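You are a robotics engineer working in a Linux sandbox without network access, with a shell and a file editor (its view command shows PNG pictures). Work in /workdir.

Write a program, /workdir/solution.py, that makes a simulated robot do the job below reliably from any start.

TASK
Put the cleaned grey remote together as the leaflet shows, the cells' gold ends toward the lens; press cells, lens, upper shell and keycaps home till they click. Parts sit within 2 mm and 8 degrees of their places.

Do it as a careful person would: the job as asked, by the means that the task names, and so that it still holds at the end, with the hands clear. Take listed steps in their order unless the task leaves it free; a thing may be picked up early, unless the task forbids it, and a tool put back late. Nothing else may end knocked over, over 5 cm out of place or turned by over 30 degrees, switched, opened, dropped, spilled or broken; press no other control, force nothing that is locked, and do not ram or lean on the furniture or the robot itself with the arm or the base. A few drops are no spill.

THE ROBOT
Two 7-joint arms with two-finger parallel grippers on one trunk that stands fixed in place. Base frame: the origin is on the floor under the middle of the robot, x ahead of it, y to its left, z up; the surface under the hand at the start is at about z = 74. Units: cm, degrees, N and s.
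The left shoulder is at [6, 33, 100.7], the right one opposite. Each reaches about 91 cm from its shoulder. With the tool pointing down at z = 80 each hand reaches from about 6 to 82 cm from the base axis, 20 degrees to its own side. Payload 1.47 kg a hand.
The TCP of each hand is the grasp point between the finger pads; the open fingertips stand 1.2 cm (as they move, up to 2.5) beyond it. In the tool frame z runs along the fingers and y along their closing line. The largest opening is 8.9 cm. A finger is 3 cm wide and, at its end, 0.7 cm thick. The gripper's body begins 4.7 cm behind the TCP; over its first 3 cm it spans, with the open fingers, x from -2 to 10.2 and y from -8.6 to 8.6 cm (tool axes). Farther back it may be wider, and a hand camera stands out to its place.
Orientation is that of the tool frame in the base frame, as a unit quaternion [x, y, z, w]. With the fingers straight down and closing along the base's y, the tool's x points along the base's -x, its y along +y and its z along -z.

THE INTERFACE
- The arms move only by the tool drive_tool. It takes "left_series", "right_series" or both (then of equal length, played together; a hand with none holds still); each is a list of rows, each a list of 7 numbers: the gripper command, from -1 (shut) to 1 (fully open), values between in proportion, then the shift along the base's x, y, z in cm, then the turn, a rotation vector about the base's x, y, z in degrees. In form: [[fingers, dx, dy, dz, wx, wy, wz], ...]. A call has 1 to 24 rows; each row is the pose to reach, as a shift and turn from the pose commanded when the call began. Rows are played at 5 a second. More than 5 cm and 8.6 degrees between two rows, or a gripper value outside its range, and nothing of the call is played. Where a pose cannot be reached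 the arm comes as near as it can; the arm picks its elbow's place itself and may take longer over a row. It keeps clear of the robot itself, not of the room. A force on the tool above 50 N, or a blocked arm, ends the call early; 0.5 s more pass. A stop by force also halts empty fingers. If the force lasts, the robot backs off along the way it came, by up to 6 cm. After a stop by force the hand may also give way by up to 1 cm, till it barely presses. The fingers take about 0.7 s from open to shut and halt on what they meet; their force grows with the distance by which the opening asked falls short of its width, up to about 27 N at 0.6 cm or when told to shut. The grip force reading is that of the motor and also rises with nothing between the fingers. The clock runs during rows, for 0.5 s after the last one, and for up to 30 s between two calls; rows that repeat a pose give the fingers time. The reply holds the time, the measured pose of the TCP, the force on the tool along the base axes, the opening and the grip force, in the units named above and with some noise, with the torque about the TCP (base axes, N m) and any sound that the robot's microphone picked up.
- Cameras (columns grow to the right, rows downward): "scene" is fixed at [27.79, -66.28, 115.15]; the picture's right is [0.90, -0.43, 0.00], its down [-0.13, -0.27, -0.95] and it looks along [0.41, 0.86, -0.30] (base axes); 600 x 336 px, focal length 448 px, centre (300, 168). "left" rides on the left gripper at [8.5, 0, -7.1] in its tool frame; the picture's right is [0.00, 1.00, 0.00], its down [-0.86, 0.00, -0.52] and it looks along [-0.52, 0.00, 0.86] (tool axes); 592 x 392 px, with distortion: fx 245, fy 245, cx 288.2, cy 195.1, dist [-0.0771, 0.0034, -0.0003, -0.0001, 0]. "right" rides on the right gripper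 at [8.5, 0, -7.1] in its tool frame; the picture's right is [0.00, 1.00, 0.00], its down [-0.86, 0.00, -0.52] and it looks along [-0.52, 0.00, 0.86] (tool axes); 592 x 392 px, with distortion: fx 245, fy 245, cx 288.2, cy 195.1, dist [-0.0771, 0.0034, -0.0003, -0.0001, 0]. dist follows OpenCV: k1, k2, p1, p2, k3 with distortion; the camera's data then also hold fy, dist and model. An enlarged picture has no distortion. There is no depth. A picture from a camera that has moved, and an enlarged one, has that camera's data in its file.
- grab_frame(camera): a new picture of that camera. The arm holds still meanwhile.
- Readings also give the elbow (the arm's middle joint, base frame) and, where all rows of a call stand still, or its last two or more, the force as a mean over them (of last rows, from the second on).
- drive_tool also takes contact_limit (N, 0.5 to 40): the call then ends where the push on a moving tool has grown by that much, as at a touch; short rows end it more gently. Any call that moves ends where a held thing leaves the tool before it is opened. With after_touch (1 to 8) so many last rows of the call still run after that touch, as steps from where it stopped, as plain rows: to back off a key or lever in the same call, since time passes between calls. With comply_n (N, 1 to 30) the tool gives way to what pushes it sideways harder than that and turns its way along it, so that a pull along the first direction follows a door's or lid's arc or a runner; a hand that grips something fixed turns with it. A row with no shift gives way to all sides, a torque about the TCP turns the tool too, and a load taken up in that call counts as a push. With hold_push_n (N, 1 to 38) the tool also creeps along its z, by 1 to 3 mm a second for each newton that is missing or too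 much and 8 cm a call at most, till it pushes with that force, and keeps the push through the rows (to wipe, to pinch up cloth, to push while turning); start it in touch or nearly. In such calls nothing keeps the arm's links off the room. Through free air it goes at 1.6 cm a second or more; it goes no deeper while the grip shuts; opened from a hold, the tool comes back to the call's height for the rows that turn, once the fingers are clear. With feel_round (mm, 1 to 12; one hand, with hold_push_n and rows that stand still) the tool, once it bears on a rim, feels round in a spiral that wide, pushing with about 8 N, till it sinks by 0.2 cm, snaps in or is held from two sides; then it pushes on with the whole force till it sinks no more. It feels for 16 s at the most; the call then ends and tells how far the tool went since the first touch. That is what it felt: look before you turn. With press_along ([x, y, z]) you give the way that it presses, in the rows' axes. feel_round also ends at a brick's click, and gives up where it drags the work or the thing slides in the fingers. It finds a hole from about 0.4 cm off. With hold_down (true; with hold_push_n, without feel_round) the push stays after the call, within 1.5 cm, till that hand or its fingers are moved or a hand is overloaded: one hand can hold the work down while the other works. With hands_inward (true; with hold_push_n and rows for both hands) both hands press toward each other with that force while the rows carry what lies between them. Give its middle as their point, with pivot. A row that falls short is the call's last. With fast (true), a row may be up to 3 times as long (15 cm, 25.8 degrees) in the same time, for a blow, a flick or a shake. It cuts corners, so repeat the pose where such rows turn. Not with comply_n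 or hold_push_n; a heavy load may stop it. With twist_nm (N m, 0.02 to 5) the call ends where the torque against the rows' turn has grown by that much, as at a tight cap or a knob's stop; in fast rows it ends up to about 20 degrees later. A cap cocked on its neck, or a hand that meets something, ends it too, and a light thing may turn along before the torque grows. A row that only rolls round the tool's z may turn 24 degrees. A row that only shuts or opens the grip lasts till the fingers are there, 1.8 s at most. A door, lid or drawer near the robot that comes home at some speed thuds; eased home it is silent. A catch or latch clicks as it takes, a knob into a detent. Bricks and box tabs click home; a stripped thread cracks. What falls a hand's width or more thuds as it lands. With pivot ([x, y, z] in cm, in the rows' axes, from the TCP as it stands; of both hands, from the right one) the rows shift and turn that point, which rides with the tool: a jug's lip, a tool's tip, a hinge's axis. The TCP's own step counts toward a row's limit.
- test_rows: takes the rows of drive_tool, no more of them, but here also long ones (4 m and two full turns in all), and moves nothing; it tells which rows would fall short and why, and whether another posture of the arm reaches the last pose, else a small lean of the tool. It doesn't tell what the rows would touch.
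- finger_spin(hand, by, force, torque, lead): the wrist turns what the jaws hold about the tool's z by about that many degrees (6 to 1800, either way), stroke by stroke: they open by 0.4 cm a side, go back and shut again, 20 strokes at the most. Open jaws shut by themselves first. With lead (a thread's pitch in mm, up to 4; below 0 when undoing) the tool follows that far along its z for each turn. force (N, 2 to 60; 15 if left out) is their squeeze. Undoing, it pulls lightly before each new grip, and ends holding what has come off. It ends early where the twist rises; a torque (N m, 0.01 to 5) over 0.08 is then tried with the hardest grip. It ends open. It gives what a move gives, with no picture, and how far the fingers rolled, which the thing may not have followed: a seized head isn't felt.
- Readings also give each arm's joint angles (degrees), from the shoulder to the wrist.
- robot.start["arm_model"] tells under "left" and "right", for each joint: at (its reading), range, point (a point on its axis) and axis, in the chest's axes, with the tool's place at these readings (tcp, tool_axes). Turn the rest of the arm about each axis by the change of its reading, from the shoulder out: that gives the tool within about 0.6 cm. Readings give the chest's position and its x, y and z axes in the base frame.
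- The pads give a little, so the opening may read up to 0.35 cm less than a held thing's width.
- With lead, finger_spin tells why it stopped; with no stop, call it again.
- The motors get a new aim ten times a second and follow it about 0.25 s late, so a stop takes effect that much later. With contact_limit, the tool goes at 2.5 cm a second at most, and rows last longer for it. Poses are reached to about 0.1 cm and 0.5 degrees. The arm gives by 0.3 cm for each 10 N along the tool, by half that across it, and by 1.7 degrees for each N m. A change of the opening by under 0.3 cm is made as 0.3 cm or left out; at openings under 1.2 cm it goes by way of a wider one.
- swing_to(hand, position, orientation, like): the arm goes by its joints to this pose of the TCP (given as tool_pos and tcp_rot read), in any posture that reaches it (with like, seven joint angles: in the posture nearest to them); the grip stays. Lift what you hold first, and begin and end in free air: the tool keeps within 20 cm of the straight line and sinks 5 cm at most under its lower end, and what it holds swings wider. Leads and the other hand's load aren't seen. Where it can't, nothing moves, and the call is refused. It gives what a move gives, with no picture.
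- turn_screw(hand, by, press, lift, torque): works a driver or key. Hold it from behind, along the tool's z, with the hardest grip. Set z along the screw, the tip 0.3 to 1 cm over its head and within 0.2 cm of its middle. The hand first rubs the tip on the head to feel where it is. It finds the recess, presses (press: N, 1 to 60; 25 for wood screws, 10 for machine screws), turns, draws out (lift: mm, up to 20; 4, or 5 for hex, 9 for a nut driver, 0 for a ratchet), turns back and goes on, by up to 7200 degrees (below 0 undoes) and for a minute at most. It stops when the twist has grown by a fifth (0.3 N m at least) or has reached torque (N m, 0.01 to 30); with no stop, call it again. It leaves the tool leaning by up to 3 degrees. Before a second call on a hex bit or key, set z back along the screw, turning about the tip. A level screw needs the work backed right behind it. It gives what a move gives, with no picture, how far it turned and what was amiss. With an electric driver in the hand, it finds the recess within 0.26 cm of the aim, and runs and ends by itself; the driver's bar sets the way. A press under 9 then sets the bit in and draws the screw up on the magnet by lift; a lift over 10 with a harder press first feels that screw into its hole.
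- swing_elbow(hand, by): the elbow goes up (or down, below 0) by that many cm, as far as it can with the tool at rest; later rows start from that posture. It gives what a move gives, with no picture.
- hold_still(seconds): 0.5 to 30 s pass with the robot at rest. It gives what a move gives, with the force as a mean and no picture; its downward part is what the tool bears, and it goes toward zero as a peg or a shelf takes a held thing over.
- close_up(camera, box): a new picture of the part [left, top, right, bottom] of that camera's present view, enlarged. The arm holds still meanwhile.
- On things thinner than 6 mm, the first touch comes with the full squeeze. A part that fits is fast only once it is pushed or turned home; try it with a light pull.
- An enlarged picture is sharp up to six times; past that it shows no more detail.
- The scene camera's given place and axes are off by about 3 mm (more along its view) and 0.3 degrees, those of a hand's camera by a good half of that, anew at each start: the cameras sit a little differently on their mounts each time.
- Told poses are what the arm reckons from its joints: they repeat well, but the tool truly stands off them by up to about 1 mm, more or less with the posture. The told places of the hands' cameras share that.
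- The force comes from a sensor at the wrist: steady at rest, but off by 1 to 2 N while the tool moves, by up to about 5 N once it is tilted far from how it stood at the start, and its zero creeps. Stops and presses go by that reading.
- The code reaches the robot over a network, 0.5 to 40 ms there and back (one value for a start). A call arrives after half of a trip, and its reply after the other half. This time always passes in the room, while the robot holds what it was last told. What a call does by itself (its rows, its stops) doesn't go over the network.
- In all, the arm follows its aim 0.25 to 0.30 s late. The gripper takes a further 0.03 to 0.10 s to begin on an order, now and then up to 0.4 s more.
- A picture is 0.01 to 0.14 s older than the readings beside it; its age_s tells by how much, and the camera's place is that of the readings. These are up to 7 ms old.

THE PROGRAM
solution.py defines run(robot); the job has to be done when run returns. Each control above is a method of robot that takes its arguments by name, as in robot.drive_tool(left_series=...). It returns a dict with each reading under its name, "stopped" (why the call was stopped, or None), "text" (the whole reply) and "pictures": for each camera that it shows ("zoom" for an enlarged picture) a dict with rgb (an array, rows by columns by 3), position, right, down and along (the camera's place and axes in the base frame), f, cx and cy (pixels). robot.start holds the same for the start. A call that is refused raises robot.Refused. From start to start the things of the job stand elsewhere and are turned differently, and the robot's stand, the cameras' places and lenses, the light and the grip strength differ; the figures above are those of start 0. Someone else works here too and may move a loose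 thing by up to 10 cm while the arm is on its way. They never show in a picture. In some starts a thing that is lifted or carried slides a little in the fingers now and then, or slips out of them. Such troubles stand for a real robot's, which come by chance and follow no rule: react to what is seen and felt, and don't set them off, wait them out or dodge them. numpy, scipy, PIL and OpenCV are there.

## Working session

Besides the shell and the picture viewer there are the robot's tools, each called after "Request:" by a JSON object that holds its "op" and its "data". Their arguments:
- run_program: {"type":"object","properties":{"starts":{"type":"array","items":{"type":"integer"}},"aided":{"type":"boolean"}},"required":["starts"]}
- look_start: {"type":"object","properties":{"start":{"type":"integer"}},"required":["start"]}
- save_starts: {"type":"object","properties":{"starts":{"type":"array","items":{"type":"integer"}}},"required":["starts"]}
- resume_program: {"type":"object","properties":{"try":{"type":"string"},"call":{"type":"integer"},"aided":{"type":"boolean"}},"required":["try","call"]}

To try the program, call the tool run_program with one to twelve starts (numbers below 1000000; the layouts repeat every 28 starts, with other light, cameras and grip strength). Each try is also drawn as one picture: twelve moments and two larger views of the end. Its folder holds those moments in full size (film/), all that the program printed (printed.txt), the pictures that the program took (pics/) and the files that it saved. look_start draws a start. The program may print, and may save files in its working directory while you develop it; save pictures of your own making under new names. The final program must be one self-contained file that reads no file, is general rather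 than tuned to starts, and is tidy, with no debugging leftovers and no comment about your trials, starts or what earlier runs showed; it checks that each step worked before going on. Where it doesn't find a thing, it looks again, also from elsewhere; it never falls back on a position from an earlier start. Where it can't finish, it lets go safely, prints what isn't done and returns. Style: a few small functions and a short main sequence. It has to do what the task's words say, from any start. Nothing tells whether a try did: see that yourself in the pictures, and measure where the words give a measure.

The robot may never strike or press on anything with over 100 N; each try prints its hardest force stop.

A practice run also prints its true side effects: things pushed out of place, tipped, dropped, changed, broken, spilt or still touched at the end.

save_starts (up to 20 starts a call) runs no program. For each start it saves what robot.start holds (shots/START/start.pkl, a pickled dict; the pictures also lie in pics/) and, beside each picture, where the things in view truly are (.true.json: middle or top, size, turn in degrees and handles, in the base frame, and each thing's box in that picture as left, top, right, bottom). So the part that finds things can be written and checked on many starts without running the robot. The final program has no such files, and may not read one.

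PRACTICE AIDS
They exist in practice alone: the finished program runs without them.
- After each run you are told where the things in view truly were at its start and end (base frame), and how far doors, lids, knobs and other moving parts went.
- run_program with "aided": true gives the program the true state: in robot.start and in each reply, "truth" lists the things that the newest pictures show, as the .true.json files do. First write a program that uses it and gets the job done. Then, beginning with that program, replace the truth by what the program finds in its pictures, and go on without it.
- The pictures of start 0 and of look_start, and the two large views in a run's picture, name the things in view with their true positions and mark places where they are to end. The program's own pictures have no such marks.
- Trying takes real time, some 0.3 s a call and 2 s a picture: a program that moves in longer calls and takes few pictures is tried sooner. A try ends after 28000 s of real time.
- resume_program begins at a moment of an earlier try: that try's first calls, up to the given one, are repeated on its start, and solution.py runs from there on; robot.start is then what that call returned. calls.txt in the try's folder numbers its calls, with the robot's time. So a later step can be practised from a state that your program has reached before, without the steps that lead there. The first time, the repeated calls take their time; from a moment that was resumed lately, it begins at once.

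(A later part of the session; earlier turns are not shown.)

```bash
cd /workdir && cat src/5_plan.py src/6_job.py
```

```text
# ---------------------------------------------------------------- planning

HOVER = 3.5         # height of a hand over its goal before it goes down
DETOUR = 11         # cost above which a part is rather laid down and gripped anew


def hand_points(arm):
    """Points on the hand and on what it holds."""
    held = put(inv(arm.load.grip), arm.load.thing.shape.points[::3]) if arm.load else np.zeros((0, 3))
    return np.vstack([BODY, finger_points(arm.opening, 0)[::3], held])


def travel(arm, goal, relief):
    """Swings the hand to a pose, by way of higher ones where it would come near something."""
    best = None
    for lift in (0, 3, 7, 12, 18):
        ends = np.array([pose(unit(SHOULDER[arm.side] + 40 * Z - t[:3, 3]) * lift) @ t for t in (arm.tool, goal)])
        q, strain = postures(arm.side, ends)
        if not lift:
            q[0], strain[0] = arm.joints, 0
        if np.isfinite(strain).all():
            gaps = relief.gap(tool_at(arm.side, np.linspace(q[0], q[1], 30)), hand_points(arm))
            room = min(0, gaps.min() - min(1.3, gaps[0] - 0.25, gaps[-1] - 0.25))
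            if best is None or room > best[0]:
                best = room, lift, ends, q[1]
    if best is None or best[0] < -0.6:
        raise Trouble(f'no clear way for the {arm.side} arm')
    _, lift, ends, joints = best
    if lift:
        arm.line(ends[0])
    arm.swing(ends[1], joints)
    if lift:
        arm.line(goal)


def viewpoint(arm, point, distance, slant, earlier, relief):
    """Cost and tool pose of a slanting look at a point, from another side than the earlier views."""
    bearing, tilt, yaw, back, aside = RANDOM.uniform([0, 0, 0, -2, -35], [360, 45, 360, 22, 35], (3000, 5)).T
    frames = spin(Z, bearing) @ spin(Y, tilt) @ spin(Z, yaw) @ DOWN
    sight = (frames @ spin(Y, -back) @ spin(X, aside))[:, :3, 2]
    tools = pose(point - distance * sight) @ frames @ pose(-CAMERA)
    q, cost = postures(arm.side, tools)
    cost += abs(q - arm.joints).max(1) / 120 + abs(angle(sight, -Z) - slant) / 8
    cost += np.maximum(0, 33 - tools[:, 0, 3]) / 2      # keep away from the trunk
    for view in earlier:
        cost += np.maximum(0, 1.6 * slant - angle(sight, point - view.eye)) / 12
    line = point - sight[:, None] * np.linspace(1.5, distance, 20)[:, None]
    cost += 3 * np.clip(0.7 - (line[..., 2] - relief.at(line)).min(1), 0, 2)
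    cost[relief.gap(tools, hand_points(arm)) < 1.6] = np.inf
    return cost.min(), tools[cost.argmin()]


def grips(shape):
    """For each way to shut the fingers on a part: its width there, tool poses in its frame and their costs."""
    facings = [*spin(X, [0, 90, -90])] + [spin(Z, 90)] * int(shape.size[0] > shape.size[1])
    rolls, asides = np.arange(0, 360, 7.5), (0, -0.6, 0.6, -1.0, 1.0, -1.2)
    if shape.big:
        facings, rolls, asides = spin(Z, [0, 180]), rolls[abs(rolls - 180) < 40], np.arange(-6, 6.5, 1)
    for facing in facings:
        across = shape.points @ facing[:3, 1]
        width, face = 2 * across.max(), shape.points[across > across.max() - 0.002]
        endwise = shape.round and abs(facing[2, 1]) > 0.9
        roll, aside, beyond = lattice([0] if endwise else rolls, asides, np.arange(-0.3, 0.46, 0.075)).T
        tools = facing @ spin(Y, roll) @ pose(np.c_[-aside * (not shape.big), 0 * roll, beyond - tip(width)])
        touch = put(inv(tools), lattice(*np.linspace(face.min(0), face.max(0), 5).T))
        bite = np.minimum(1.4 - abs(touch[..., 0]), tip(width) - 0.1 - touch[..., 2]).max(1)
        tools[:, 0, 3] += aside * shape.big
        cost = 12 * np.maximum(0, 0.55 - bite) ** 2 + 0.5 * abs(aside) - 0.5 * np.minimum(bite, 1)
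        firm = bite > (0.18 if shape.big else 0.05)
        yield width, tools[firm], cost[firm]


def reach(frames, holds, fingers, relief, drop, whim):
    """Per arm and grip: the least cost among a part's like poses, and the tool pose that has it."""
    tools = frames[:, None] @ holds
    tilt = angle(tools[..., :3, 2], -Z)
    gap = np.full(tilt.shape, -np.inf)
    gap[tilt < 55] = relief.gap(tools[tilt < 55], fingers)
    free = gap >= -drop
    free[free] = relief.gap(tools[free], BODY) > 0.7
    tight = np.clip(np.minimum(gap[free], 0) - relief.gap(tools[free], fingers + 0.18 * np.sign(fingers) * [1, 1, 0]), 0, 0.5)
    costs = tilt[free] / 30 + 4 * np.maximum(0, 0.25 - gap[free]) + 3 * tight
    costs += ((tools[free] - frames[0])[:, :3, 1:] * whim * RANDOM.normal(size=(3, 3))).sum((1, 2))
    options = {}
    for side in SHOULDER:
        cost = np.full(tilt.shape, np.inf)
        cost[free] = costs + np.maximum(postures(side, tools[free])[1], postures(side, pose(HOVER * Z) @ tools[free])[1])
        best = cost.argmin(0), np.arange(len(holds))
        options[side] = cost[best], tools[best]
    return options


def landing(part, frames):
    """How many tippings from upright a part will lie when let go in these poses, and how near it is to falling otherwise."""
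    half, up = part.shape.size / 2, np.vstack([part.seat[2, :3], frames[:, 2, :3]])
    if part.shape.round:
        up = np.c_[norm(up[:, :2], axis=1), 0 * up[:, 0], up[:, 2]]
    face = np.eye(3)[(abs(up) / half).argmax(1)] * np.sign(up)
    lean = (abs(up) * (face == 0) / (half - part.shape.bevel)).max(1) / (up * face / half).sum(1)
    return 1 - face[1:] @ face[0], lean[1:]


def off_mat(mat, points):
    """How far points lie beyond the work mat."""
    return norm(np.maximum(0, abs((points - mat[:3, 3]) @ mat[:3, :2]) - WORK_MAT.size[:2] / 2), axis=-1)


def free_spots(relief):
    """Places with level ground all round."""
    spots = lattice(np.arange(40, 73, 3), np.arange(-39, 40, 3), [0])
    heights = relief.at(spots[:, None] + lattice(*[np.arange(-4.5, 5, 0.75)] * 2, [0]))
    spots[:, 2] = heights.max(1)
    return spots[(np.ptp(heights, axis=1) < 0.02) & (spots[:, 2] < MAT + 0.02)]


def laying(side, part, width, holds, costs, relief, origin, seat):
    """The best way to lay a part down: its cost, the grip's index and the tool pose.

    A big part goes back to its origin, a small one onto a free spot near that, as near upright as may be.
    """
    spots, fingers, best = free_spots(relief), finger_points(width, 0.3), (np.inf, 0, None)
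    if part.shape.big:
        cost, tools = reach(origin @ spin(Z, [0, 180]), holds, fingers, relief, 0.4, 0)[side]
        i = (costs + cost).argmin()
        return (costs + cost)[i], i, tools[i]
    shoulder = min(SHOULDER.values(), key=lambda s: norm(s - seat[:3, 3]))
    spot_cost = norm(spots - origin[:3, 3], axis=1) / 40 + np.maximum(0, norm((spots - shoulder)[:, :2], axis=1) - 60) / 3
    spot_cost += 0.3 * RANDOM.random(len(spots))
    spot, yaw = lattice(range(len(spots)), [0, -25, 25, -60, 60]).reshape(-1, 2).T
    spot = spot.astype(int)
    for tilt in np.r_[-15:46:7.5, 50:66:3]:
        tool = spin(Y, -tilt) @ DOWN
        frames = tool @ inv(holds)
        tippings, lean = landing(part, frames)
        low = put(frames, part.shape.points)[..., 2].min(1)
        fall = np.maximum(0, low - put(tool, fingers)[:, 2].min() + 0.06)
        cost = costs + 10 * tippings + 8 * fall + 2 * lean + 25 * np.maximum(0, lean - 0.55) + 20 * (fall > 0.3)
        i = cost.argmin()
        if cost[i] < best[0] and len(spots):
            centred = pose([*-frames[i, :2, 3], fall[i] - low[i]]) @ tool
            tools = pose(spots[spot]) @ spin(Z, heading(side, spots[spot]) + yaw) @ centred
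            strain = np.maximum(postures(side, tools)[1], postures(side, pose(HOVER * Z) @ tools)[1])
            total = cost[i] + strain + spot_cost[spot] + np.where(relief.gap(tools, BODY) > 0.5, 0, np.inf)
            best = min(best, (total.min(), i, tools[total.argmin()]), key=lambda b: b[0])
    return best


Move = namedtuple('Move', 'cost side thing width slack grip pick place direct')


def plan(part, thing, seat, relief, busy, whim, slack=0.3):
    """How to take a part straight to its seat, or else to a place from where that is easier; None without room.

    `busy` is the arm at work, `whim` how far the choice is left to chance, and `slack` the room
    between each open finger and the part.
    """
    shape, frame, picks, moves = part.shape, thing.pose, [], []
    for width, holds, costs in grips(shape):
        take = reach(frame @ shape.turns, holds, finger_points(width, slack), relief, 0.02 if shape.thin else -0.03, whim)
        give = reach(pose(part.proud * Z) @ seat @ shape.turns, holds, finger_points(width, 0), relief, part.drop + 1e-3, whim)
        lengthwise = part.drop and abs(part.seat[0] @ holds[0, :, 1]) > 0.9      # no room for that in the lower shell
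        for side in SHOULDER:
            cost = costs + take[side][0] + 0.7 * (side != busy)
            free = np.isfinite(cost)
            picks.append((side, width, holds[free], cost[free], take[side][1][free]))
            cost = cost + give[side][0] + (np.inf if lengthwise else 0)
            i = cost.argmin()
            moves.append(Move(cost[i], side, thing, width, slack, holds[i], take[side][1][i], give[side][1][i], True))
    if min(move.cost for move in moves) > DETOUR:
        for side, width, holds, costs, tools in (pick for pick in picks if len(pick[2])):
            cost, i, place = laying(side, part, width, holds, costs, relief, thing.origin, seat)
            moves.append(Move(cost + DETOUR, side, thing, width, slack, holds[i], tools[i], place, False))
    move = min(moves, key=lambda m: m.cost)
    if np.isfinite(move.cost):
        return move
    return plan(part, thing, seat, relief, busy, whim, 0.1) if slack > 0.2 else None


def dragging(thing, relief, mat):
    """The level stroke that takes a part to where it has the most room, best of all partly over the mat's edge."""
    def sunk(points):
        return np.clip(relief.at(points) - points[..., 2], 0, 1.5)

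    body = put(thing.pose, lattice(*[np.linspace(-1, 1, 13)] * 3) * np.maximum(0, thing.shape.size / 2 - 0.3))
    around = (body[::5, None] + disc(3.6, -0.6)[::4]).reshape(-1, 3)
    strokes = np.vstack([disc(2 * length, 0) for length in (range(3, 14, 2) if thing.shape.big else (2.5,))])
    blocked = np.mean([sunk(share * strokes[:, None] + body).max(1) for share in np.linspace(0.1, 1, 10)], 0)
    cost = blocked + sunk(strokes[:, None] + around).mean(1) + off_mat(mat, thing.place + strokes) / 3
    return strokes[(cost + 0.05 * RANDOM.random(len(cost))).argmin()]


def pressing(side, point, facing, relief):
    """Cost and tool pose that put the shut fingertips on a point."""
    options = [(0, x) for x in (0, -0.6, 0.6, -1, 1)] + [(t, -1.4 * np.sign(t)) for t in (-20, -10, 10, 20, 30)]
    yaw, tilt, aside = np.array([(yaw, *option) for yaw in range(0, 360, 45) for option in options]).T
    tools = pose(point, facing) @ spin(Z, yaw) @ spin(Y, -tilt) @ DOWN @ pose(np.c_[-aside, 0 * yaw, 0 * yaw - tip(0)])
    cost = postures(side, tools)[1] + abs(tilt) / 20 + abs(aside) / 2 + (yaw % 90) / 30
    cost += 10 * np.clip(0.2 - relief.gap(tools, finger_points(0, 0.1)), 0, None)
    return cost + np.where(relief.gap(tools, BODY) > 0.7, 0, np.inf), tools


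# ---------------------------------------------------------------- the workplace

PARK = {'left': pose([36, 45, 102]) @ DOWN, 'right': pose([36, -45, 102]) @ DOWN}
UNLIKELY = 10       # doubt from which a thing is taken to be there only after a look at it


class Thing:
    """A loose thing: a patch of colour or a guess at first, a shape with its pose after a close look."""

    def __init__(self, colour, block, shape=None, frame=None):
        self.colour, self.block, self.shape, self.pose = colour, block, shape, frame
        self.known, self.doubt, self.origin = False, 0, None

    @property
    def place(self):
        return (self.block.min(0) + self.block.max(0)) / 2

    def distance(self, point):
        """How far a point lies beside it, seen from above."""
        return -cv2.pointPolygonTest(cv2.convexHull(self.block[:, :2].astype(np.float32)), point[:2].tolist(), True)

    def put_at(self, shape, frame):
        self.shape, self.pose, self.block = shape, frame, put(frame, shape.points)
        self.known, self.doubt = True, min(0, self.doubt)

    def forget(self, frame):
        """Marks it for a new look, at or below a pose."""
        points = put(frame, self.shape.points)
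        self.block = prism(points, np.clip(points[:, 2].max() - MAT, 0.2, 2.7))
        self.pose, self.known, self.doubt = frame, False, -1


def prism(outline, top):
    """The body between an outline on the work mat and a height above it."""
    flat = cv2.convexHull(outline[:, :2].astype(np.float32))[:, 0]
    return np.vstack([np.insert(flat, 2, z, 1) for z in (MAT, MAT + top)])


class Workplace:
    """Both arms, and what their cameras have found on the table."""

    def __init__(self, robot):
        self.arms = {side: Arm(robot, side) for side in SHOULDER}
        self.arm = self.arms['left']
        self.mat = self.remote = None
        self.fixed, self.things, self.seated = [], [], []
        self.origins = {}               # where each big part was first found

    @property
    def clicked(self):
        """Whether a click was heard since the last call of `listen`."""
        return any(arm.clicked for arm in self.arms.values())

    def listen(self):
        for arm in self.arms.values():
            arm.clicked = False

    @property
    def upper(self):
        """The upper shell, once it is on."""
        return next((thing for thing in self.seated if thing.shape is UPPER), None)

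    @property
    def fitted(self):
        """The bodies of the parts that are home and show on the shell that is uppermost."""
        return [thing.block for thing in self.seated[self.seated.index(self.upper) + 1 if self.upper else 0:]]

    def relief(self, but=None):
        blocks = self.fixed + [t.block for t in self.things + self.seated if t is not but and t.doubt < UNLIKELY]
        return Relief(blocks + ([] if self.mat is None else [put(self.mat, WORK_MAT.points)]))

    def use(self, side):
        """Gives the work to one arm; the other one stands back."""
        for arm in self.arms.values():
            if arm.side != side and norm(arm.tool - PARK[arm.side]) > 1:
                travel(arm, PARK[arm.side], self.relief())
        self.arm = self.arms[side]
        return self.arm

    def scan(self, side, wide):
        """Pictures of one half of the table, if `wide` out to its edges.

        The first time, the fingers and the mat's colour also gauge the camera.
        """
        arm, views, mounts = self.use(side), [], []
        arm.grip(5)
        rows, outward = [(45, -7)] * wide + [(50, 12), (59, 23), (69, 33)], np.sign(SHOULDER[side]) * Y
        for (x, tilt), y in zip(rows + rows[::-1], np.repeat([33, 11], len(rows))):
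            eyes = [x, 0, 106] + y * outward + RANDOM.uniform(-2, 2, (12, 3))
            tools = pose(eyes) @ spin(Y, -tilt) @ DOWN @ pose(-CAMERA)
            travel(arm, tools[postures(side, tools)[1].argmin()], self.relief())
< truncated lines 295-425 >
...ew in views:
            for outline, area in patches(view, 'black', MAT + 0.17):
                speck = outline.mean(0)
                if 0.04 < area < 0.5 and (abs(put(inv(self.mat), [speck])[0, :2]) < WORK_MAT.size[:2] / 2 - 1).all() \
                        and norm(speck - self.remote[:3, 3]) > 10:
                    self.fixed.append(disc(0.5, MAT + 0.33, speck[:2]))

    def examine(self, thing):
        """Gets to know a thing, or strikes it off the list."""
        if thing in self.things and not thing.known:
            try:
                (self.examine_big if thing.shape and thing.shape.big else self.examine_small)(thing)
            except Trouble as trouble:
                print(f'something {thing.colour}: {trouble}')
            if not thing.known:
                self.things.remove(thing)

    def find(self, shape, colour):
        """A loose thing of this kind, with its pose and those of its close neighbours known."""
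        for search in range(4):
            if search:
                self.survey(wide=search > 1)
            for thing in sorted(self.things, key=lambda t: t.doubt):
                if thing.colour == colour and (thing.shape is shape or not (thing.shape or shape.big)) \
                        and (thing.doubt < UNLIKELY or search):
                    self.examine(thing)
                if thing.known and (thing.shape, thing.colour) == (shape, colour):
                    for other in sorted(self.things, key=lambda t: t.colour != 'gold'):
                        room = min(shape.size.max() / 2, 3) + 1.6 + CELL.size[2] * 0.7 * (other.colour == 'gold')
                        if other.doubt < UNLIKELY and shape is not LOWER and other.distance(thing.place) < room:
                            self.examine(other)
                    return thing
        raise Lost('a part is nowhere to be seen')

    def find_remote(self):
        shell = self.find(LOWER, 'grey')
        self.things = [thing for thing in self.things if thing.distance(shell.place) > 0]
        self.remote = flatten(LOWER, pose([*shell.pose[:2, 3], MAT], shell.pose[:3, :3]))
        self.fixed += [put(self.remote, block) for block in LOWER.blocks]


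# ---------------------------------------------------------------- the job

ENTRY = 1.5         # height over its goal from which a hand goes down slowly
NUDGES = (0, 0), (0.09, 0), (-0.09, 0), (0, 0.1), (0, -0.1), (0.17, 0), (-0.17, 0)      # to feel for a seat


def descend(arm, goal, beyond, force, way=-Z):
    """Goes gently to a pose and `beyond` it, unless it touches something; tells how far short it ends."""
    arm.line(pose(-ENTRY * way) @ goal, step=0.5, contact_limit=6)
    if not arm.stopped:
        arm.settle(pose(-ENTRY * way) @ goal)
        arm.line(pose(beyond * way) @ goal, step=0.1, contact_limit=force)
    log('descend', (arm.tool - goal)[:3, 3], arm.force, arm.stopped)  #D
    return (goal - arm.tool)[:3, 3] @ way


def pick(place, move):
    """Takes a part, after a last look at it from above."""
    arm, thing, shape = place.use(move.side), move.thing, move.thing.shape
    across = move.pick[:3, 1]
    way = unit(across * across[2] - Z)
    arm.grip(move.width + 2 * move.slack)
    travel(arm, pose(-HOVER * way) @ move.pick, place.relief())
    view = arm.snap(thing.place, 1.2 + 0.4 * shape.size.max()).without()
    seen = fit([view], shape.edges, thing.pose, FLAT, (0.3, 0.1))
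    log('relook', between(thing.pose, seen.pose)[:3], f'q {seen.share:.2f}')  #D
    keep([view], shape, seen)  #D
    if seen.share < 0.5 or norm(between(thing.pose, seen.pose)) > 0.4:
        raise Trouble('it no longer lies where it was')
    goal = seen.pose @ inv(thing.pose) @ move.pick
    grounded = shape.thin and place.relief(thing).gap(move.pick[None], finger_points(move.width, move.slack))[0] < 0.15
    if descend(arm, goal, 0.2 * grounded, 3, way) > 0.2:
        raise Obstacle('the fingers met something on their way down')
    arm.grip(0)
    log('closed', arm.opening, arm.force)  #D
    if not -0.4 < arm.opening - move.width < 0.25:
        arm.grip(max(move.width, arm.opening) + 2 * move.slack)
        raise Trouble('the fingers missed it')
    arm.load = move._replace(grip=move.grip @ pose((inv(goal) @ arm.tool)[:3, 3] * [1, 0, 1]))
    thing.doubt = UNLIKELY
    if shape.thin and abs(thing.block[:, 2].min() - MAT - SUPPORT) < 0.1:
        place.fixed += [prism(put(thing.pose, block), SUPPORT) for block in SUPPORTS]
    arm.shift(-HOVER * way, step=1)
    place.listen()


def in_hand(arm):
    """Pose of the held part in the tool frame, as the hand's camera sees it."""
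    shape, guess = arm.load.thing.shape, inv(arm.load.grip)
    view = arm.snap(put(arm.tool, [guess[:3, 3] + 2 * X * shape.big])[0], 0.9 + 0.33 * shape.size.max()).without().from_hand()
    firm = fit([view], shape.edges, guess, [0.1, 0.02, 0.05, 0.3, 1, 0.3], (0.2, 0.1), 0.05)
    slid = fit([view], shape.edges, guess, [0.3, 0.02, 0.3, 0.3, 8, 0.3], (0.6, 0.3, 0.12), 0.05)
    seen = slid if slid.share > firm.share + 0.06 else firm
    log('in hand', between(guess, firm.pose)[:3], f'q {firm.share:.2f}', between(guess, slid.pose)[:3], f'pitch {np.degrees(between(guess, slid.pose)[4]):.1f} q {slid.share:.2f}')  #D
    if seen is slid: log('SLID')  #D
    keep([view], shape, seen)  #D
    if seen.share < 0.5:
        raise Trouble('it has shifted in the fingers')
    arm.load = arm.load._replace(grip=inv(seen.pose))
    return seen.pose


def sight_remote(place, part, move):
    """The remote's pose as the camera sees it from where the hand will bring the part."""
    arm = place.use(move.side)
    arm.grip(move.width + 2 * move.slack)
    travel(arm, pose(HOVER * Z) @ move.place, place.relief())
    shape, guess = (UPPER, place.upper.pose) if place.upper else (LOWER, place.remote)
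    view = arm.snap((place.remote @ part.seat)[:3, 3], 7 if part.shape.big else 4).without(place.fitted + [move.thing.block])
    seen = fit([view], shape.edges, guess, [0.15, 0.15, 0.003, 0.02, 0.02, 0.4], (0.3, 0.1))
    log('remote', between(guess, seen.pose)[:3], np.degrees(between(guess, seen.pose)[3:]), f'q {seen.share:.2f} d {seen.shifts[0, 2]:.2f}')  #D
    keep([view], shape, seen)  #D
    if seen.share < 0.42:
        raise Trouble('its seat is not to be made out')
    return seen.pose @ inv(guess) @ place.remote


def carry_crosswise(arm, goal, relief):
    """Takes a plate across the row of parts, so that it would fall onto them and not into a gap between."""
    ways = pose([arm.tool[:3, 3], goal[:3, 3]], (spin(Z, [90, -90]) @ goal)[:, None, :3, :3])
    strains = [postures(arm.side, way)[1].max() + norm(way[0] - arm.tool) for way in ways]
    if np.isfinite(min(strains)) and norm((goal - arm.tool)[:2, 3]) > 3:
        for tool in ways[np.argmin(strains)]:
            travel(arm, tool, relief)


def let_go(arm):
    width = arm.load.width
    arm.unload()
    arm.grip(width + 0.55)
    arm.shift(HOVER * Z, step=1)


def insert(place, part, remote):
    """Sets the held part into its seat in the remote as sighted."""
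    arm, relief = place.arm, place.relief()
    if part.shape.thin:
        carry_crosswise(arm, pose(HOVER * Z) @ arm.load.place, relief)
    travel(arm, pose(HOVER * Z) @ arm.load.place, relief)
    for along, aside in NUDGES:
        tools = pose(part.proud * Z) @ place.remote @ part.seat @ part.shape.turns @ inv(in_hand(arm))
        goal = min(tools, key=lambda tool: norm((tool - arm.tool)[:3, :3]))
        rest = max(0, -relief.gap(goal[None], finger_points(arm.load.width, 0))[0])
        goal = pose(along * unit(goal[:3, 0] * [1, 1, 0]) + aside * goal[:3, 1]) @ remote @ inv(place.remote) @ goal
        if np.isinf(postures(arm.side, goal[None])[1][0]):
            break
        short = descend(arm, goal, 0.3, 2.5)
        log('short', round(short, 2), 'rest', round(rest, 2))  #D
        if short < min(rest, part.drop + 0.1) + 0.2:
            return let_go(arm)
        arm.shift(HOVER * Z, step=1)
    raise Trouble('it does not go into its seat')


def poise(place, point, relief, arms=None):
    """Brings the shut fingers of one of the arms over a point; tells the tool pose that would touch it."""
    options = []
    for arm in arms or place.arms.values():
        costs, tools = pressing(arm.side, point, place.remote[:3, :3], relief)
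        costs += norm(tools[:, :3, :3] - arm.tool[:3, :3], axis=(1, 2)) / 2 + 2 * (arm is not place.arm)
        options.append((costs.min(), arm.side, tools[costs.argmin()]))
    cost, side, goal = min(options)
    if np.isinf(cost):
        raise Trouble('it lies out of reach')
    place.use(side).grip(0)
    travel(place.arm, pose(2.2 * Z) @ goal, relief)
    return goal


def gauge_droop(place, arm):
    """Touches the floor of the empty lower shell, to learn how high the hand truly stands."""
    floor = put(place.remote, [BARE_FLOOR])[0]
    try:
        short = descend(arm, poise(place, floor, place.relief(), [arm]), 0.5, 2)
        log('droop', arm.side, round(short, 3), bool(arm.stopped), f'tilt {angle(arm.tool[:3, 2], -Z):.0f}')  #D
        if arm.stopped and short < 0.6:
            arm.droop = short / arm.stretch(floor)
        arm.shift(HOVER * Z, step=1)
    except Trouble as trouble:
        print(f'the {arm.side} hand is not gauged: {trouble}')


def press(place, part, seat, relief):
    """Presses a part home until it clicks, and only lightly while it stands higher than it should."""
    goal = poise(place, np.r_[seat[:2, 3], put(seat, part.shape.points)[:, 2].max() + part.proud], relief)
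    arm, rest = place.arm, place.arm.force
    descend(arm, goal, 0.4, 3)
    way, depth = -Z - 0.27 * unit((seat[:3, 3] - SHOULDER[arm.side]) * [1, 1, 0]), 0       # the arm gives outward
    while not place.clicked and depth < 3 and norm(arm.force - rest) < (40 if arm.tool[2, 3] < goal[2, 3] + 0.3 else 12):
        arm.shift(0.25 * way)
        depth += 0.25
    log('pressed', place.clicked, (arm.tool - goal)[:3, 3], arm.force - rest, depth)  #D
    arm.shift(-depth * way + HOVER * Z, step=1)
    if not place.clicked:
        raise Trouble('it does not click home')


def drag(place, thing):
    """Slides a part that cannot be gripped along under the fingertips."""
    relief, top = place.relief(thing), thing.block[:, 2].max()
    stroke = dragging(thing, relief, place.mat)
    log('!!! DRAG', thing.colour, thing.place, stroke)  #D
    goal = poise(place, np.r_[thing.place[:2], top], relief)
    arm, rest = place.arm, place.arm.force
    descend(arm, goal, top - thing.place[2], 2)
    start, steps = arm.tool[:3, 3], int(norm(stroke) + 0.6)
    for _ in range(steps):
        arm.shift(stroke / steps, step=0.35, hold_push_n=3)
        log('drag', arm.tool[:3, 3] - start, arm.force - rest)  #D
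        if norm((arm.force - rest)[:2]) > 4.5 or arm.tool[2, 3] < start[2] - 0.5:      # caught, or slid off
            break
    arm.shift(HOVER * Z, step=1)
    for other in place.things:
        if other.known and other is not thing and other.distance(thing.place) < 3:
            other.forget(other.pose)
    thing.forget(pose(0.85 * (arm.tool[:3, 3] - start) * [1, 1, 0]) @ thing.pose)


def lay_down(place, part, goal=None):
    """Lays the held part on a free spot."""
    arm, move, relief = place.arm, place.arm.load, place.relief()
    cost, seat = 0, place.remote @ part.seat
    if goal is None:
        cost, _, goal = laying(arm.side, part, move.width, move.grip[None], np.zeros(1), relief, move.thing.origin, seat)
    if np.isfinite(cost):
        travel(arm, pose(HOVER * Z) @ goal, relief)
        descend(arm, goal, 0.4, 2)
    let_go(arm)


def in_seat(part, frame, seat):
    off = put(frame @ part.shape.turns, part.shape.points) - put(seat, part.shape.points)
    log('in seat?', min(off, key=norm).min(0), min(off, key=norm).max(0)) if norm((frame - seat)[:3, 3]) < 2 else 0  #D
    beside, above = (0.45, 0.3) if part.shape.big else (0.3, 0.25)
    return ((norm(off[..., :2], axis=2) < beside) & (off[..., 2] < part.proud + above)).all(1).any()


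def advance(place, part, thing, mishaps):
    """Brings a part one move nearer to its seat, and tells whether it is known to be home."""
    seat = place.remote @ part.seat
    if not in_seat(part, thing.pose, seat):
        move = plan(part, thing, seat, place.relief(thing), place.arm.side, 0.4 * mishaps)
        if move is None or RANDOM.random() < 0.1 * (mishaps - 2):
            drag(place, thing)
            return False
        log('PLAN', part.name, move.side, f'cost {move.cost:.1f} w {move.width} direct {move.direct}', inv(move.grip)[:3, 3], f'tilts {angle(move.pick[:3, 2], -Z):.0f} {angle(move.place[:3, 2], -Z):.0f}')  #D
        if not move.direct:
            pick(place, move)
            lay_down(place, part, move.place)
            return False
        remote = sight_remote(place, part, move)
        pick(place, move)
        insert(place, part, remote)
        seat = remote @ part.seat
        if not part.proud:
            return False
    if part.proud:
        press(place, part, seat, place.relief(thing))
    return True


def assemble(place, part):
    """Brings one part home, from wherever it lies or comes to lie."""
    mishaps, latest = 0, None
    place.listen()
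    for attempt in range(1, 19):
        thing = None
        try:
            if latest:
                place.arm.shift(HOVER * Z, step=1)
            if place.arm.load:
                lay_down(place, part)
            if attempt % 7 == 0 or isinstance(latest, Obstacle):
                place.survey()
            thing, latest = place.find(part.shape, part.colour), None
            if advance(place, part, thing, mishaps):
                thing.put_at(part.shape, place.remote @ part.seat)
                place.seated.append(place.things.pop(place.things.index(thing)))
                log('HOME', part.name)  #D
                return
        except Trouble as trouble:
            print(f'{part.name}: {trouble}')
            mishaps, latest = mishaps + 1, trouble
            if thing and thing.known and not place.arm.load:
                thing.forget(thing.pose)
    raise Lost(f'the {part.name} cannot be fitted')


def withdraw(place):
    """Lays down what is still held, and takes both hands back to where they began."""
    try:
        if place.arm.load:
            lay_down(place, STEPS[len(place.seated)])
        final(place)  #D
        for arm in sorted(place.arms.values(), key=lambda arm: arm is not place.arm):
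            travel(arm, arm.home, place.relief())
    except Trouble as trouble:
        print('on the way back:', trouble)


def run(robot):
    place = Workplace(robot)
    try:
        place.find_remote()
        for arm in place.arms.values():
            gauge_droop(place, arm)
        for part in STEPS:
            assemble(place, part)
    except (Lost, Trouble) as trouble:
        print(f'{trouble}; not done:', ', '.join(part.name for part in STEPS[len(place.seated):]))
    withdraw(place)
```

```bash
cd /workdir && cat src/1_geom.py src/3_parts.py
```

```text
"""Puts the remote together: cells, lens, board, key mat, upper shell, keycaps.

Lengths are in cm and angles in degrees. A pose is a 4x4 matrix in the base frame.
"""
from collections import namedtuple
from copy import copy
from itertools import product

import cv2
import numpy as np
from numpy.linalg import inv, norm
from scipy.linalg import block_diag
from scipy.ndimage import gaussian_filter1d
from scipy.spatial import ConvexHull
from scipy.spatial.transform import Rotation

X, Y, Z = np.eye(3)
TABLE, MAT = 74.0, 74.9                 # heights of the table and of the work mat on it
SUPPORT = 0.7                           # height of the blocks under the circuit board and the key mat


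class Trouble(Exception):
    """A step that did not work out."""


class Refusal(Trouble):
    """A move that the robot would not make."""


class Obstacle(Trouble):
    """A touch where nothing was known to be."""


class Lost(Exception):
    """A part that cannot be found or fitted."""


# ---------------------------------------------------------------- geometry

def pose(place=(0, 0, 0), rot=np.eye(3)):
    place, rot = np.asarray(place, float), np.asarray(rot)
    out = np.zeros(np.broadcast_shapes(place.shape[:-1], rot.shape[:-2]) + (4, 4))
    out[..., :3, :3], out[..., :3, 3], out[..., 3, 3] = rot, place, 1
    return out


def spin(axis, degrees):
    """Pose, or poses, turned about a unit axis."""
    a = np.radians(degrees)[..., None, None]
    k = np.cross(np.eye(3), axis)
    return pose(rot=np.eye(3) + np.sin(a) * k + (1 - np.cos(a)) * (k @ k))


def moved(frames, steps):
    """Poses after small steps: a shift in cm and a turn about their own middle in radians."""
    return pose(frames[..., :3, 3] + steps[..., :3], Rotation.from_rotvec(steps[..., 3:]).as_matrix() @ frames[..., :3, :3])


def between(a, b):
    """The step that leads from pose a to pose b."""
    return np.r_[b[:3, 3] - a[:3, 3], Rotation.from_matrix(b[:3, :3] @ a[:3, :3].T).as_rotvec()]


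def put(frame, points):
    """Points of a frame (or of many) in its parent's axes."""
    return np.asarray(points) @ np.swapaxes(frame[..., :3, :3], -1, -2) + frame[..., None, :3, 3]


def unit(v):
    return v / (norm(v, axis=-1, keepdims=True) + 1e-12)


def angle(a, b):
    return np.degrees(np.arccos(np.clip((unit(a) * unit(b)).sum(-1), -1, 1)))


def lattice(*axes):
    return np.array(list(product(*axes)), float)


def ring(length, width, radius, z, centre=(0, 0)):
    """Level rectangle with round corners, counter-clockwise."""
    a = np.radians(np.linspace(0, 90, 9) + np.arange(0, 360, 90)[:, None])
    corner = np.array([[1, 1], [-1, 1], [-1, -1], [1, -1]]) * [length / 2 - radius, width / 2 - radius]
    xy = corner[:, None] + radius * np.stack([np.cos(a), np.sin(a)], -1) + centre
    return np.c_[xy.reshape(-1, 2), np.full(36, z)]


def disc(diameter, z, centre=(0, 0)):
    return ring(diameter, diameter, diameter / 2, z, centre)


def fill(image, points, value):
    """Paints the convex hull of the points, given in pixels."""
    hull = cv2.convexHull(np.round(np.clip(points, -1e5, 1e5) * 16).astype(np.int32))
    cv2.fillConvexPoly(image, hull, value, cv2.LINE_8, 4)


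class Relief:
    """The height of convex blocks over a level ground."""
    CORNER, CELL = np.array([-12, -75]), 0.05

    def __init__(self, blocks, ground=TABLE):
        self.height = np.full((3000, 2500), ground, np.float32)
        for block in sorted(blocks, key=lambda b: b[:, 2].max()):
            fill(self.height, (block[:, :2] - self.CORNER) / self.CELL, float(block[:, 2].max()))

    def at(self, points):
        i = np.clip(((points[..., :2] - self.CORNER) / self.CELL + 0.5).astype(int), 0, [2499, 2999])
        return self.height[i[..., 1], i[..., 0]]

    def gap(self, frames, points):
        """How high the points of each frame keep above it all."""
        batches = (put(some, points) for some in np.array_split(frames, len(frames) // 1000 + 1))
        return np.concatenate([(p[..., 2] - self.at(p)).min(-1) for p in batches])


# ---------------------------------------------------------------- the parts

class Shape:
    """A convex body about its middle, with x along it and z up.

    `foot` and `top` are its bevels, of which a fine one shows as a single line, and `turns` counts the ways
    round that it fits. `marks` are further outlines that show from above, `bands` those that run round it.
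    """

    def __init__(self, size, radius=0, foot=0, top=0, turns=1, marks=(), bands=(), solid=True):
        self.size, self.radius, self.bevel = np.array(size, float), radius, foot
        self.turns = spin(Z, np.arange(turns) * 360 / turns)
        self.round, self.big, self.thin = turns > 4, max(size) > 10, min(size) < 0.5
        length, width, height = size
        levels = [(foot, -height / 2), (0, foot - height / 2), (0, height / 2 - top), (top, height / 2)]
        self.points, drawn = (
            np.unique(np.vstack([ring(length - 2 * b, width - 2 * b, max(radius - b, 0), z) for b, z in some]).round(6), axis=0)
            for some in (levels, levels if top > 0.045 else levels[:2] + [(top / 2, (height - top) / 2)]))
        hull = ConvexHull(drawn)
        normal = hull.equations[:, :3]
        lines = [(*drawn[np.delete(hull.simplices[i], k)], normal[i], normal[j])
                 for (i, k), j in np.ndenumerate(hull.neighbors)
                 if solid and i < j and angle(normal[i], normal[j]) > 1]
        marks, bands = ([(a, b) for loop in loops for a, b in zip(loop, np.roll(loop, 1, 0)) if norm(a - b) > 1e-4]
                        for loops in (marks, bands))
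        lines += [(a, b, Z, Z) for a, b in marks] + [(a, b, *[unit(np.cross(a - b, Z))] * 2) for a, b in bands]
        step, rows = 0.04 + length / 150, []
        for a, b, left, right in lines:
            n = int(np.ceil(norm(b - a) / step))
            rows += [(a + (b - a) * (k + 0.5) / n, (b - a) / n / step, left, right) for k in range(n)]
        self.stations = np.array(rows)
        self.crease = abs(angle(self.stations[:, 2], self.stations[:, 3]) - 12) > 11.5

    def edges(self, view, frame):
        """Points on the lines that a view shows, and the lines' directions there."""
        point, along, left, right = self.stations.transpose(1, 0, 2)
        sight = put(inv(frame), [view.eye]) - point
        a, b = (sight * left).sum(1) > 0, (sight * right).sum(1) > 0
        shown = (a != b) | (a & self.crease)
        return point[shown], along[shown]


class Tray(Shape):
    """Lines on blocks that hide one another."""

    def __init__(self, size, blocks, marks):
        super().__init__(size, marks=marks, solid=False)
        self.blocks, self.relief = blocks, Relief(blocks, 0)

    def edges(self, view, frame):
        point, along = self.stations[:, 0], self.stations[:, 1]
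        sight = put(inv(frame), [view.eye]) - point
        way = point[:, None] + (sight / sight[:, 2:])[:, None] * np.arange(0.15, 1.8, 0.15)[:, None]
        shown = (way[..., 2] > self.relief.at(way)).all(1)
        return point[shown], along[shown]


def mirrored(*rows):
    """Level rectangles, given by length, width, height and middle, and their mirror images."""
    return [ring(length, width, 0, z, (x, side)) for length, width, z, x, y in rows for side in {y, -y}]


PINS = (6.6, 0), (-6.6, -1.2)
POCKETS = {6.9: (1.68, 1.68, 0.84), 3.2: (3.68, 1.59, 0.79), -0.9: (1.69, 1.69, 0.35),
           -3.7: (1.68, 1.68, 0.84), -6.5: (1.68, 1.68, 0.84)}
CONTACTS = [*product((6.9, 4.2, 2.2, -0.9, -3.7), (1.4, -1.4)), (-6.5, 1.4), (-5.8, -1.4)]

CELL = Shape((1.044, 1.044, 4.35), 0.522, 0.055, 0.05, turns=24, bands=[disc(1.044, 0.745)])
GOLD_END = 1.46 * Z
LENS = Shape((2, 0.8, 0.895), 0.1, 0.072, 0.03, turns=2)
ROUND = Shape((1.6, 1.6, 1.3), 0.8, 0.1, 0.082, turns=24)
SQUARE = Shape((1.6, 1.6, 1.32), 0.3, 0.11, 0.044, turns=4)
LONG = Shape((3.6, 1.5, 1.31), 0.75, 0.105, 0.044, turns=2)
BOARD = Shape((15, 4.4, 0.2), 0.3, marks=[disc(0.54, 0.1, c) for c in PINS] + [disc(0.87, 0.1, c) for c in CONTACTS])
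KEY_MAT = Shape((15, 4.4, 0.3), 0.3, marks=[disc(0.54, 0.15, c) for c in PINS] + [disc(0.78, 0.15, c) for c in CONTACTS])
UPPER = Shape((17.6, 5.8, 1.5), 0.9, marks=[ring(*POCKETS[x], 0.75, (x, y)) for x in POCKETS for y in (1.4, -1.4)])
SUPPORTS = mirrored(*((0.8, 2.5, 0, x, 0) for x in (4.38, -4.38)))
WORK_MAT = Shape((62, 24, MAT - TABLE))

# The lower shell in its jig. Its frame has the origin on the work mat and x toward the lens.
SIDES = 1, -1
JIG = mirrored((11.9, 0.83, 0.78, 0, 3.35), (0.73, 3.2, 0.35, 9.2, 0), (0.73, 3.2, 0.72, -9.2, 0))
FLOOR, BARE_FLOOR = [ring(17.6, 5.8, 0.9, 0.3)], (3.7, 0, 0.3)
WALLS = mirrored((17.4, 0.5, 1.2, 0, 2.65), (0.5, 1.8, 1.2, 8.55, 1.95), (0.5, 5.6, 1.2, -8.55, 0))
RIBS = mirrored((15.1, 0.165, 1.5, 0, 2.53), (0.22, 0.75, 1.5, 8.47, 1.5), (0.2, 3.83, 1.5, -8.47, 0))
CLIPS = mirrored(*((0.59, 0.23, 0.81, x, y) for x in (-1.42, -4.62) for y in (0.405, 1.795)),
                 *((0.175, 0.785, 1.17, x, 1.1) for x in (-0.65, -5.365)))
POSTS = [disc(0.49, 1.51, c) for c in ((2, 1.7), (2, -1.7), (-6.6, 1.4))] + [disc(0.9, 1.5, c) for c in PINS]
LABELS = mirrored(*((length, width, 0.3, x, 1.1) for length, width, x in (
    (1.46, 1.04, -1.55), (2.91, 1.04, -3.735), (0.635, 0.15, -1.54), (0.15, 0.635, -1.54), (0.15, 0.645, -4.655))))
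RIM = np.vstack([ring(17.6, 5.8, 0.9, 1.2), [(8.8, -1.035, 1.2), (8.3, -1.035, 1.2)],
                 ring(16.6, 4.8, 0.45, 1.2)[::-1], [(8.3, 1.035, 1.2), (8.8, 1.035, 1.2)]])
LOWER = Tray((17.6, 5.8, 2.4), JIG + FLOOR + WALLS + RIBS + CLIPS + POSTS + [disc(0.5, 2.1, c) for c in PINS],
             JIG + RIBS + CLIPS + POSTS + LABELS + [RIM] + [block * [1, 1, 0] for block in JIG + FLOOR])

# The leaflet's steps. `seat` is in the lower shell's frame. A part that clicks stands `proud` of it
# until it is pressed, and where the fingers have no room it may be let go from `drop` higher.
Part = namedtuple('Part', 'name shape colour seat proud drop')
STEPS = [Part('cell', CELL, 'gold', pose([-3.04, 1.08 * s, 0.825]) @ spin(Y, 90), 0.45, 0.05) for s in SIDES]
STEPS += [Part('lens', LENS, 'red', pose([8.44, 0, 0.75]) @ spin(Z, 90), 0.1, 0.68),
          Part('circuit board', BOARD, 'green', pose([0, 0, 1.6]), 0, 0.25),
          Part('key mat', KEY_MAT, 'cream', pose([0, 0, 1.85]), 0, 0.1),
          Part('upper shell', UPPER, 'grey', pose([0, 0, 1.95]), 0.1, 0)]
STEPS += [Part(colour + ' keycap', shape, colour, pose([x, y, 2.95]), 0.1, 0) for colour, shape, x, y in (
    ('black', ROUND, 6.9, -1.4), ('red', ROUND, 6.9, 1.4), ('green', LONG, 3.2, -1.4), ('blue', LONG, 3.2, 1.4),
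    ('yellow', SQUARE, -0.9, -1.4), ('orange', SQUARE, -0.9, 1.4), ('white', ROUND, -3.7, 1.4),
    ('white', ROUND, -3.7, -1.4), ('white', ROUND, -6.5, 1.4), ('white', ROUND, -6.5, -1.4))]
```

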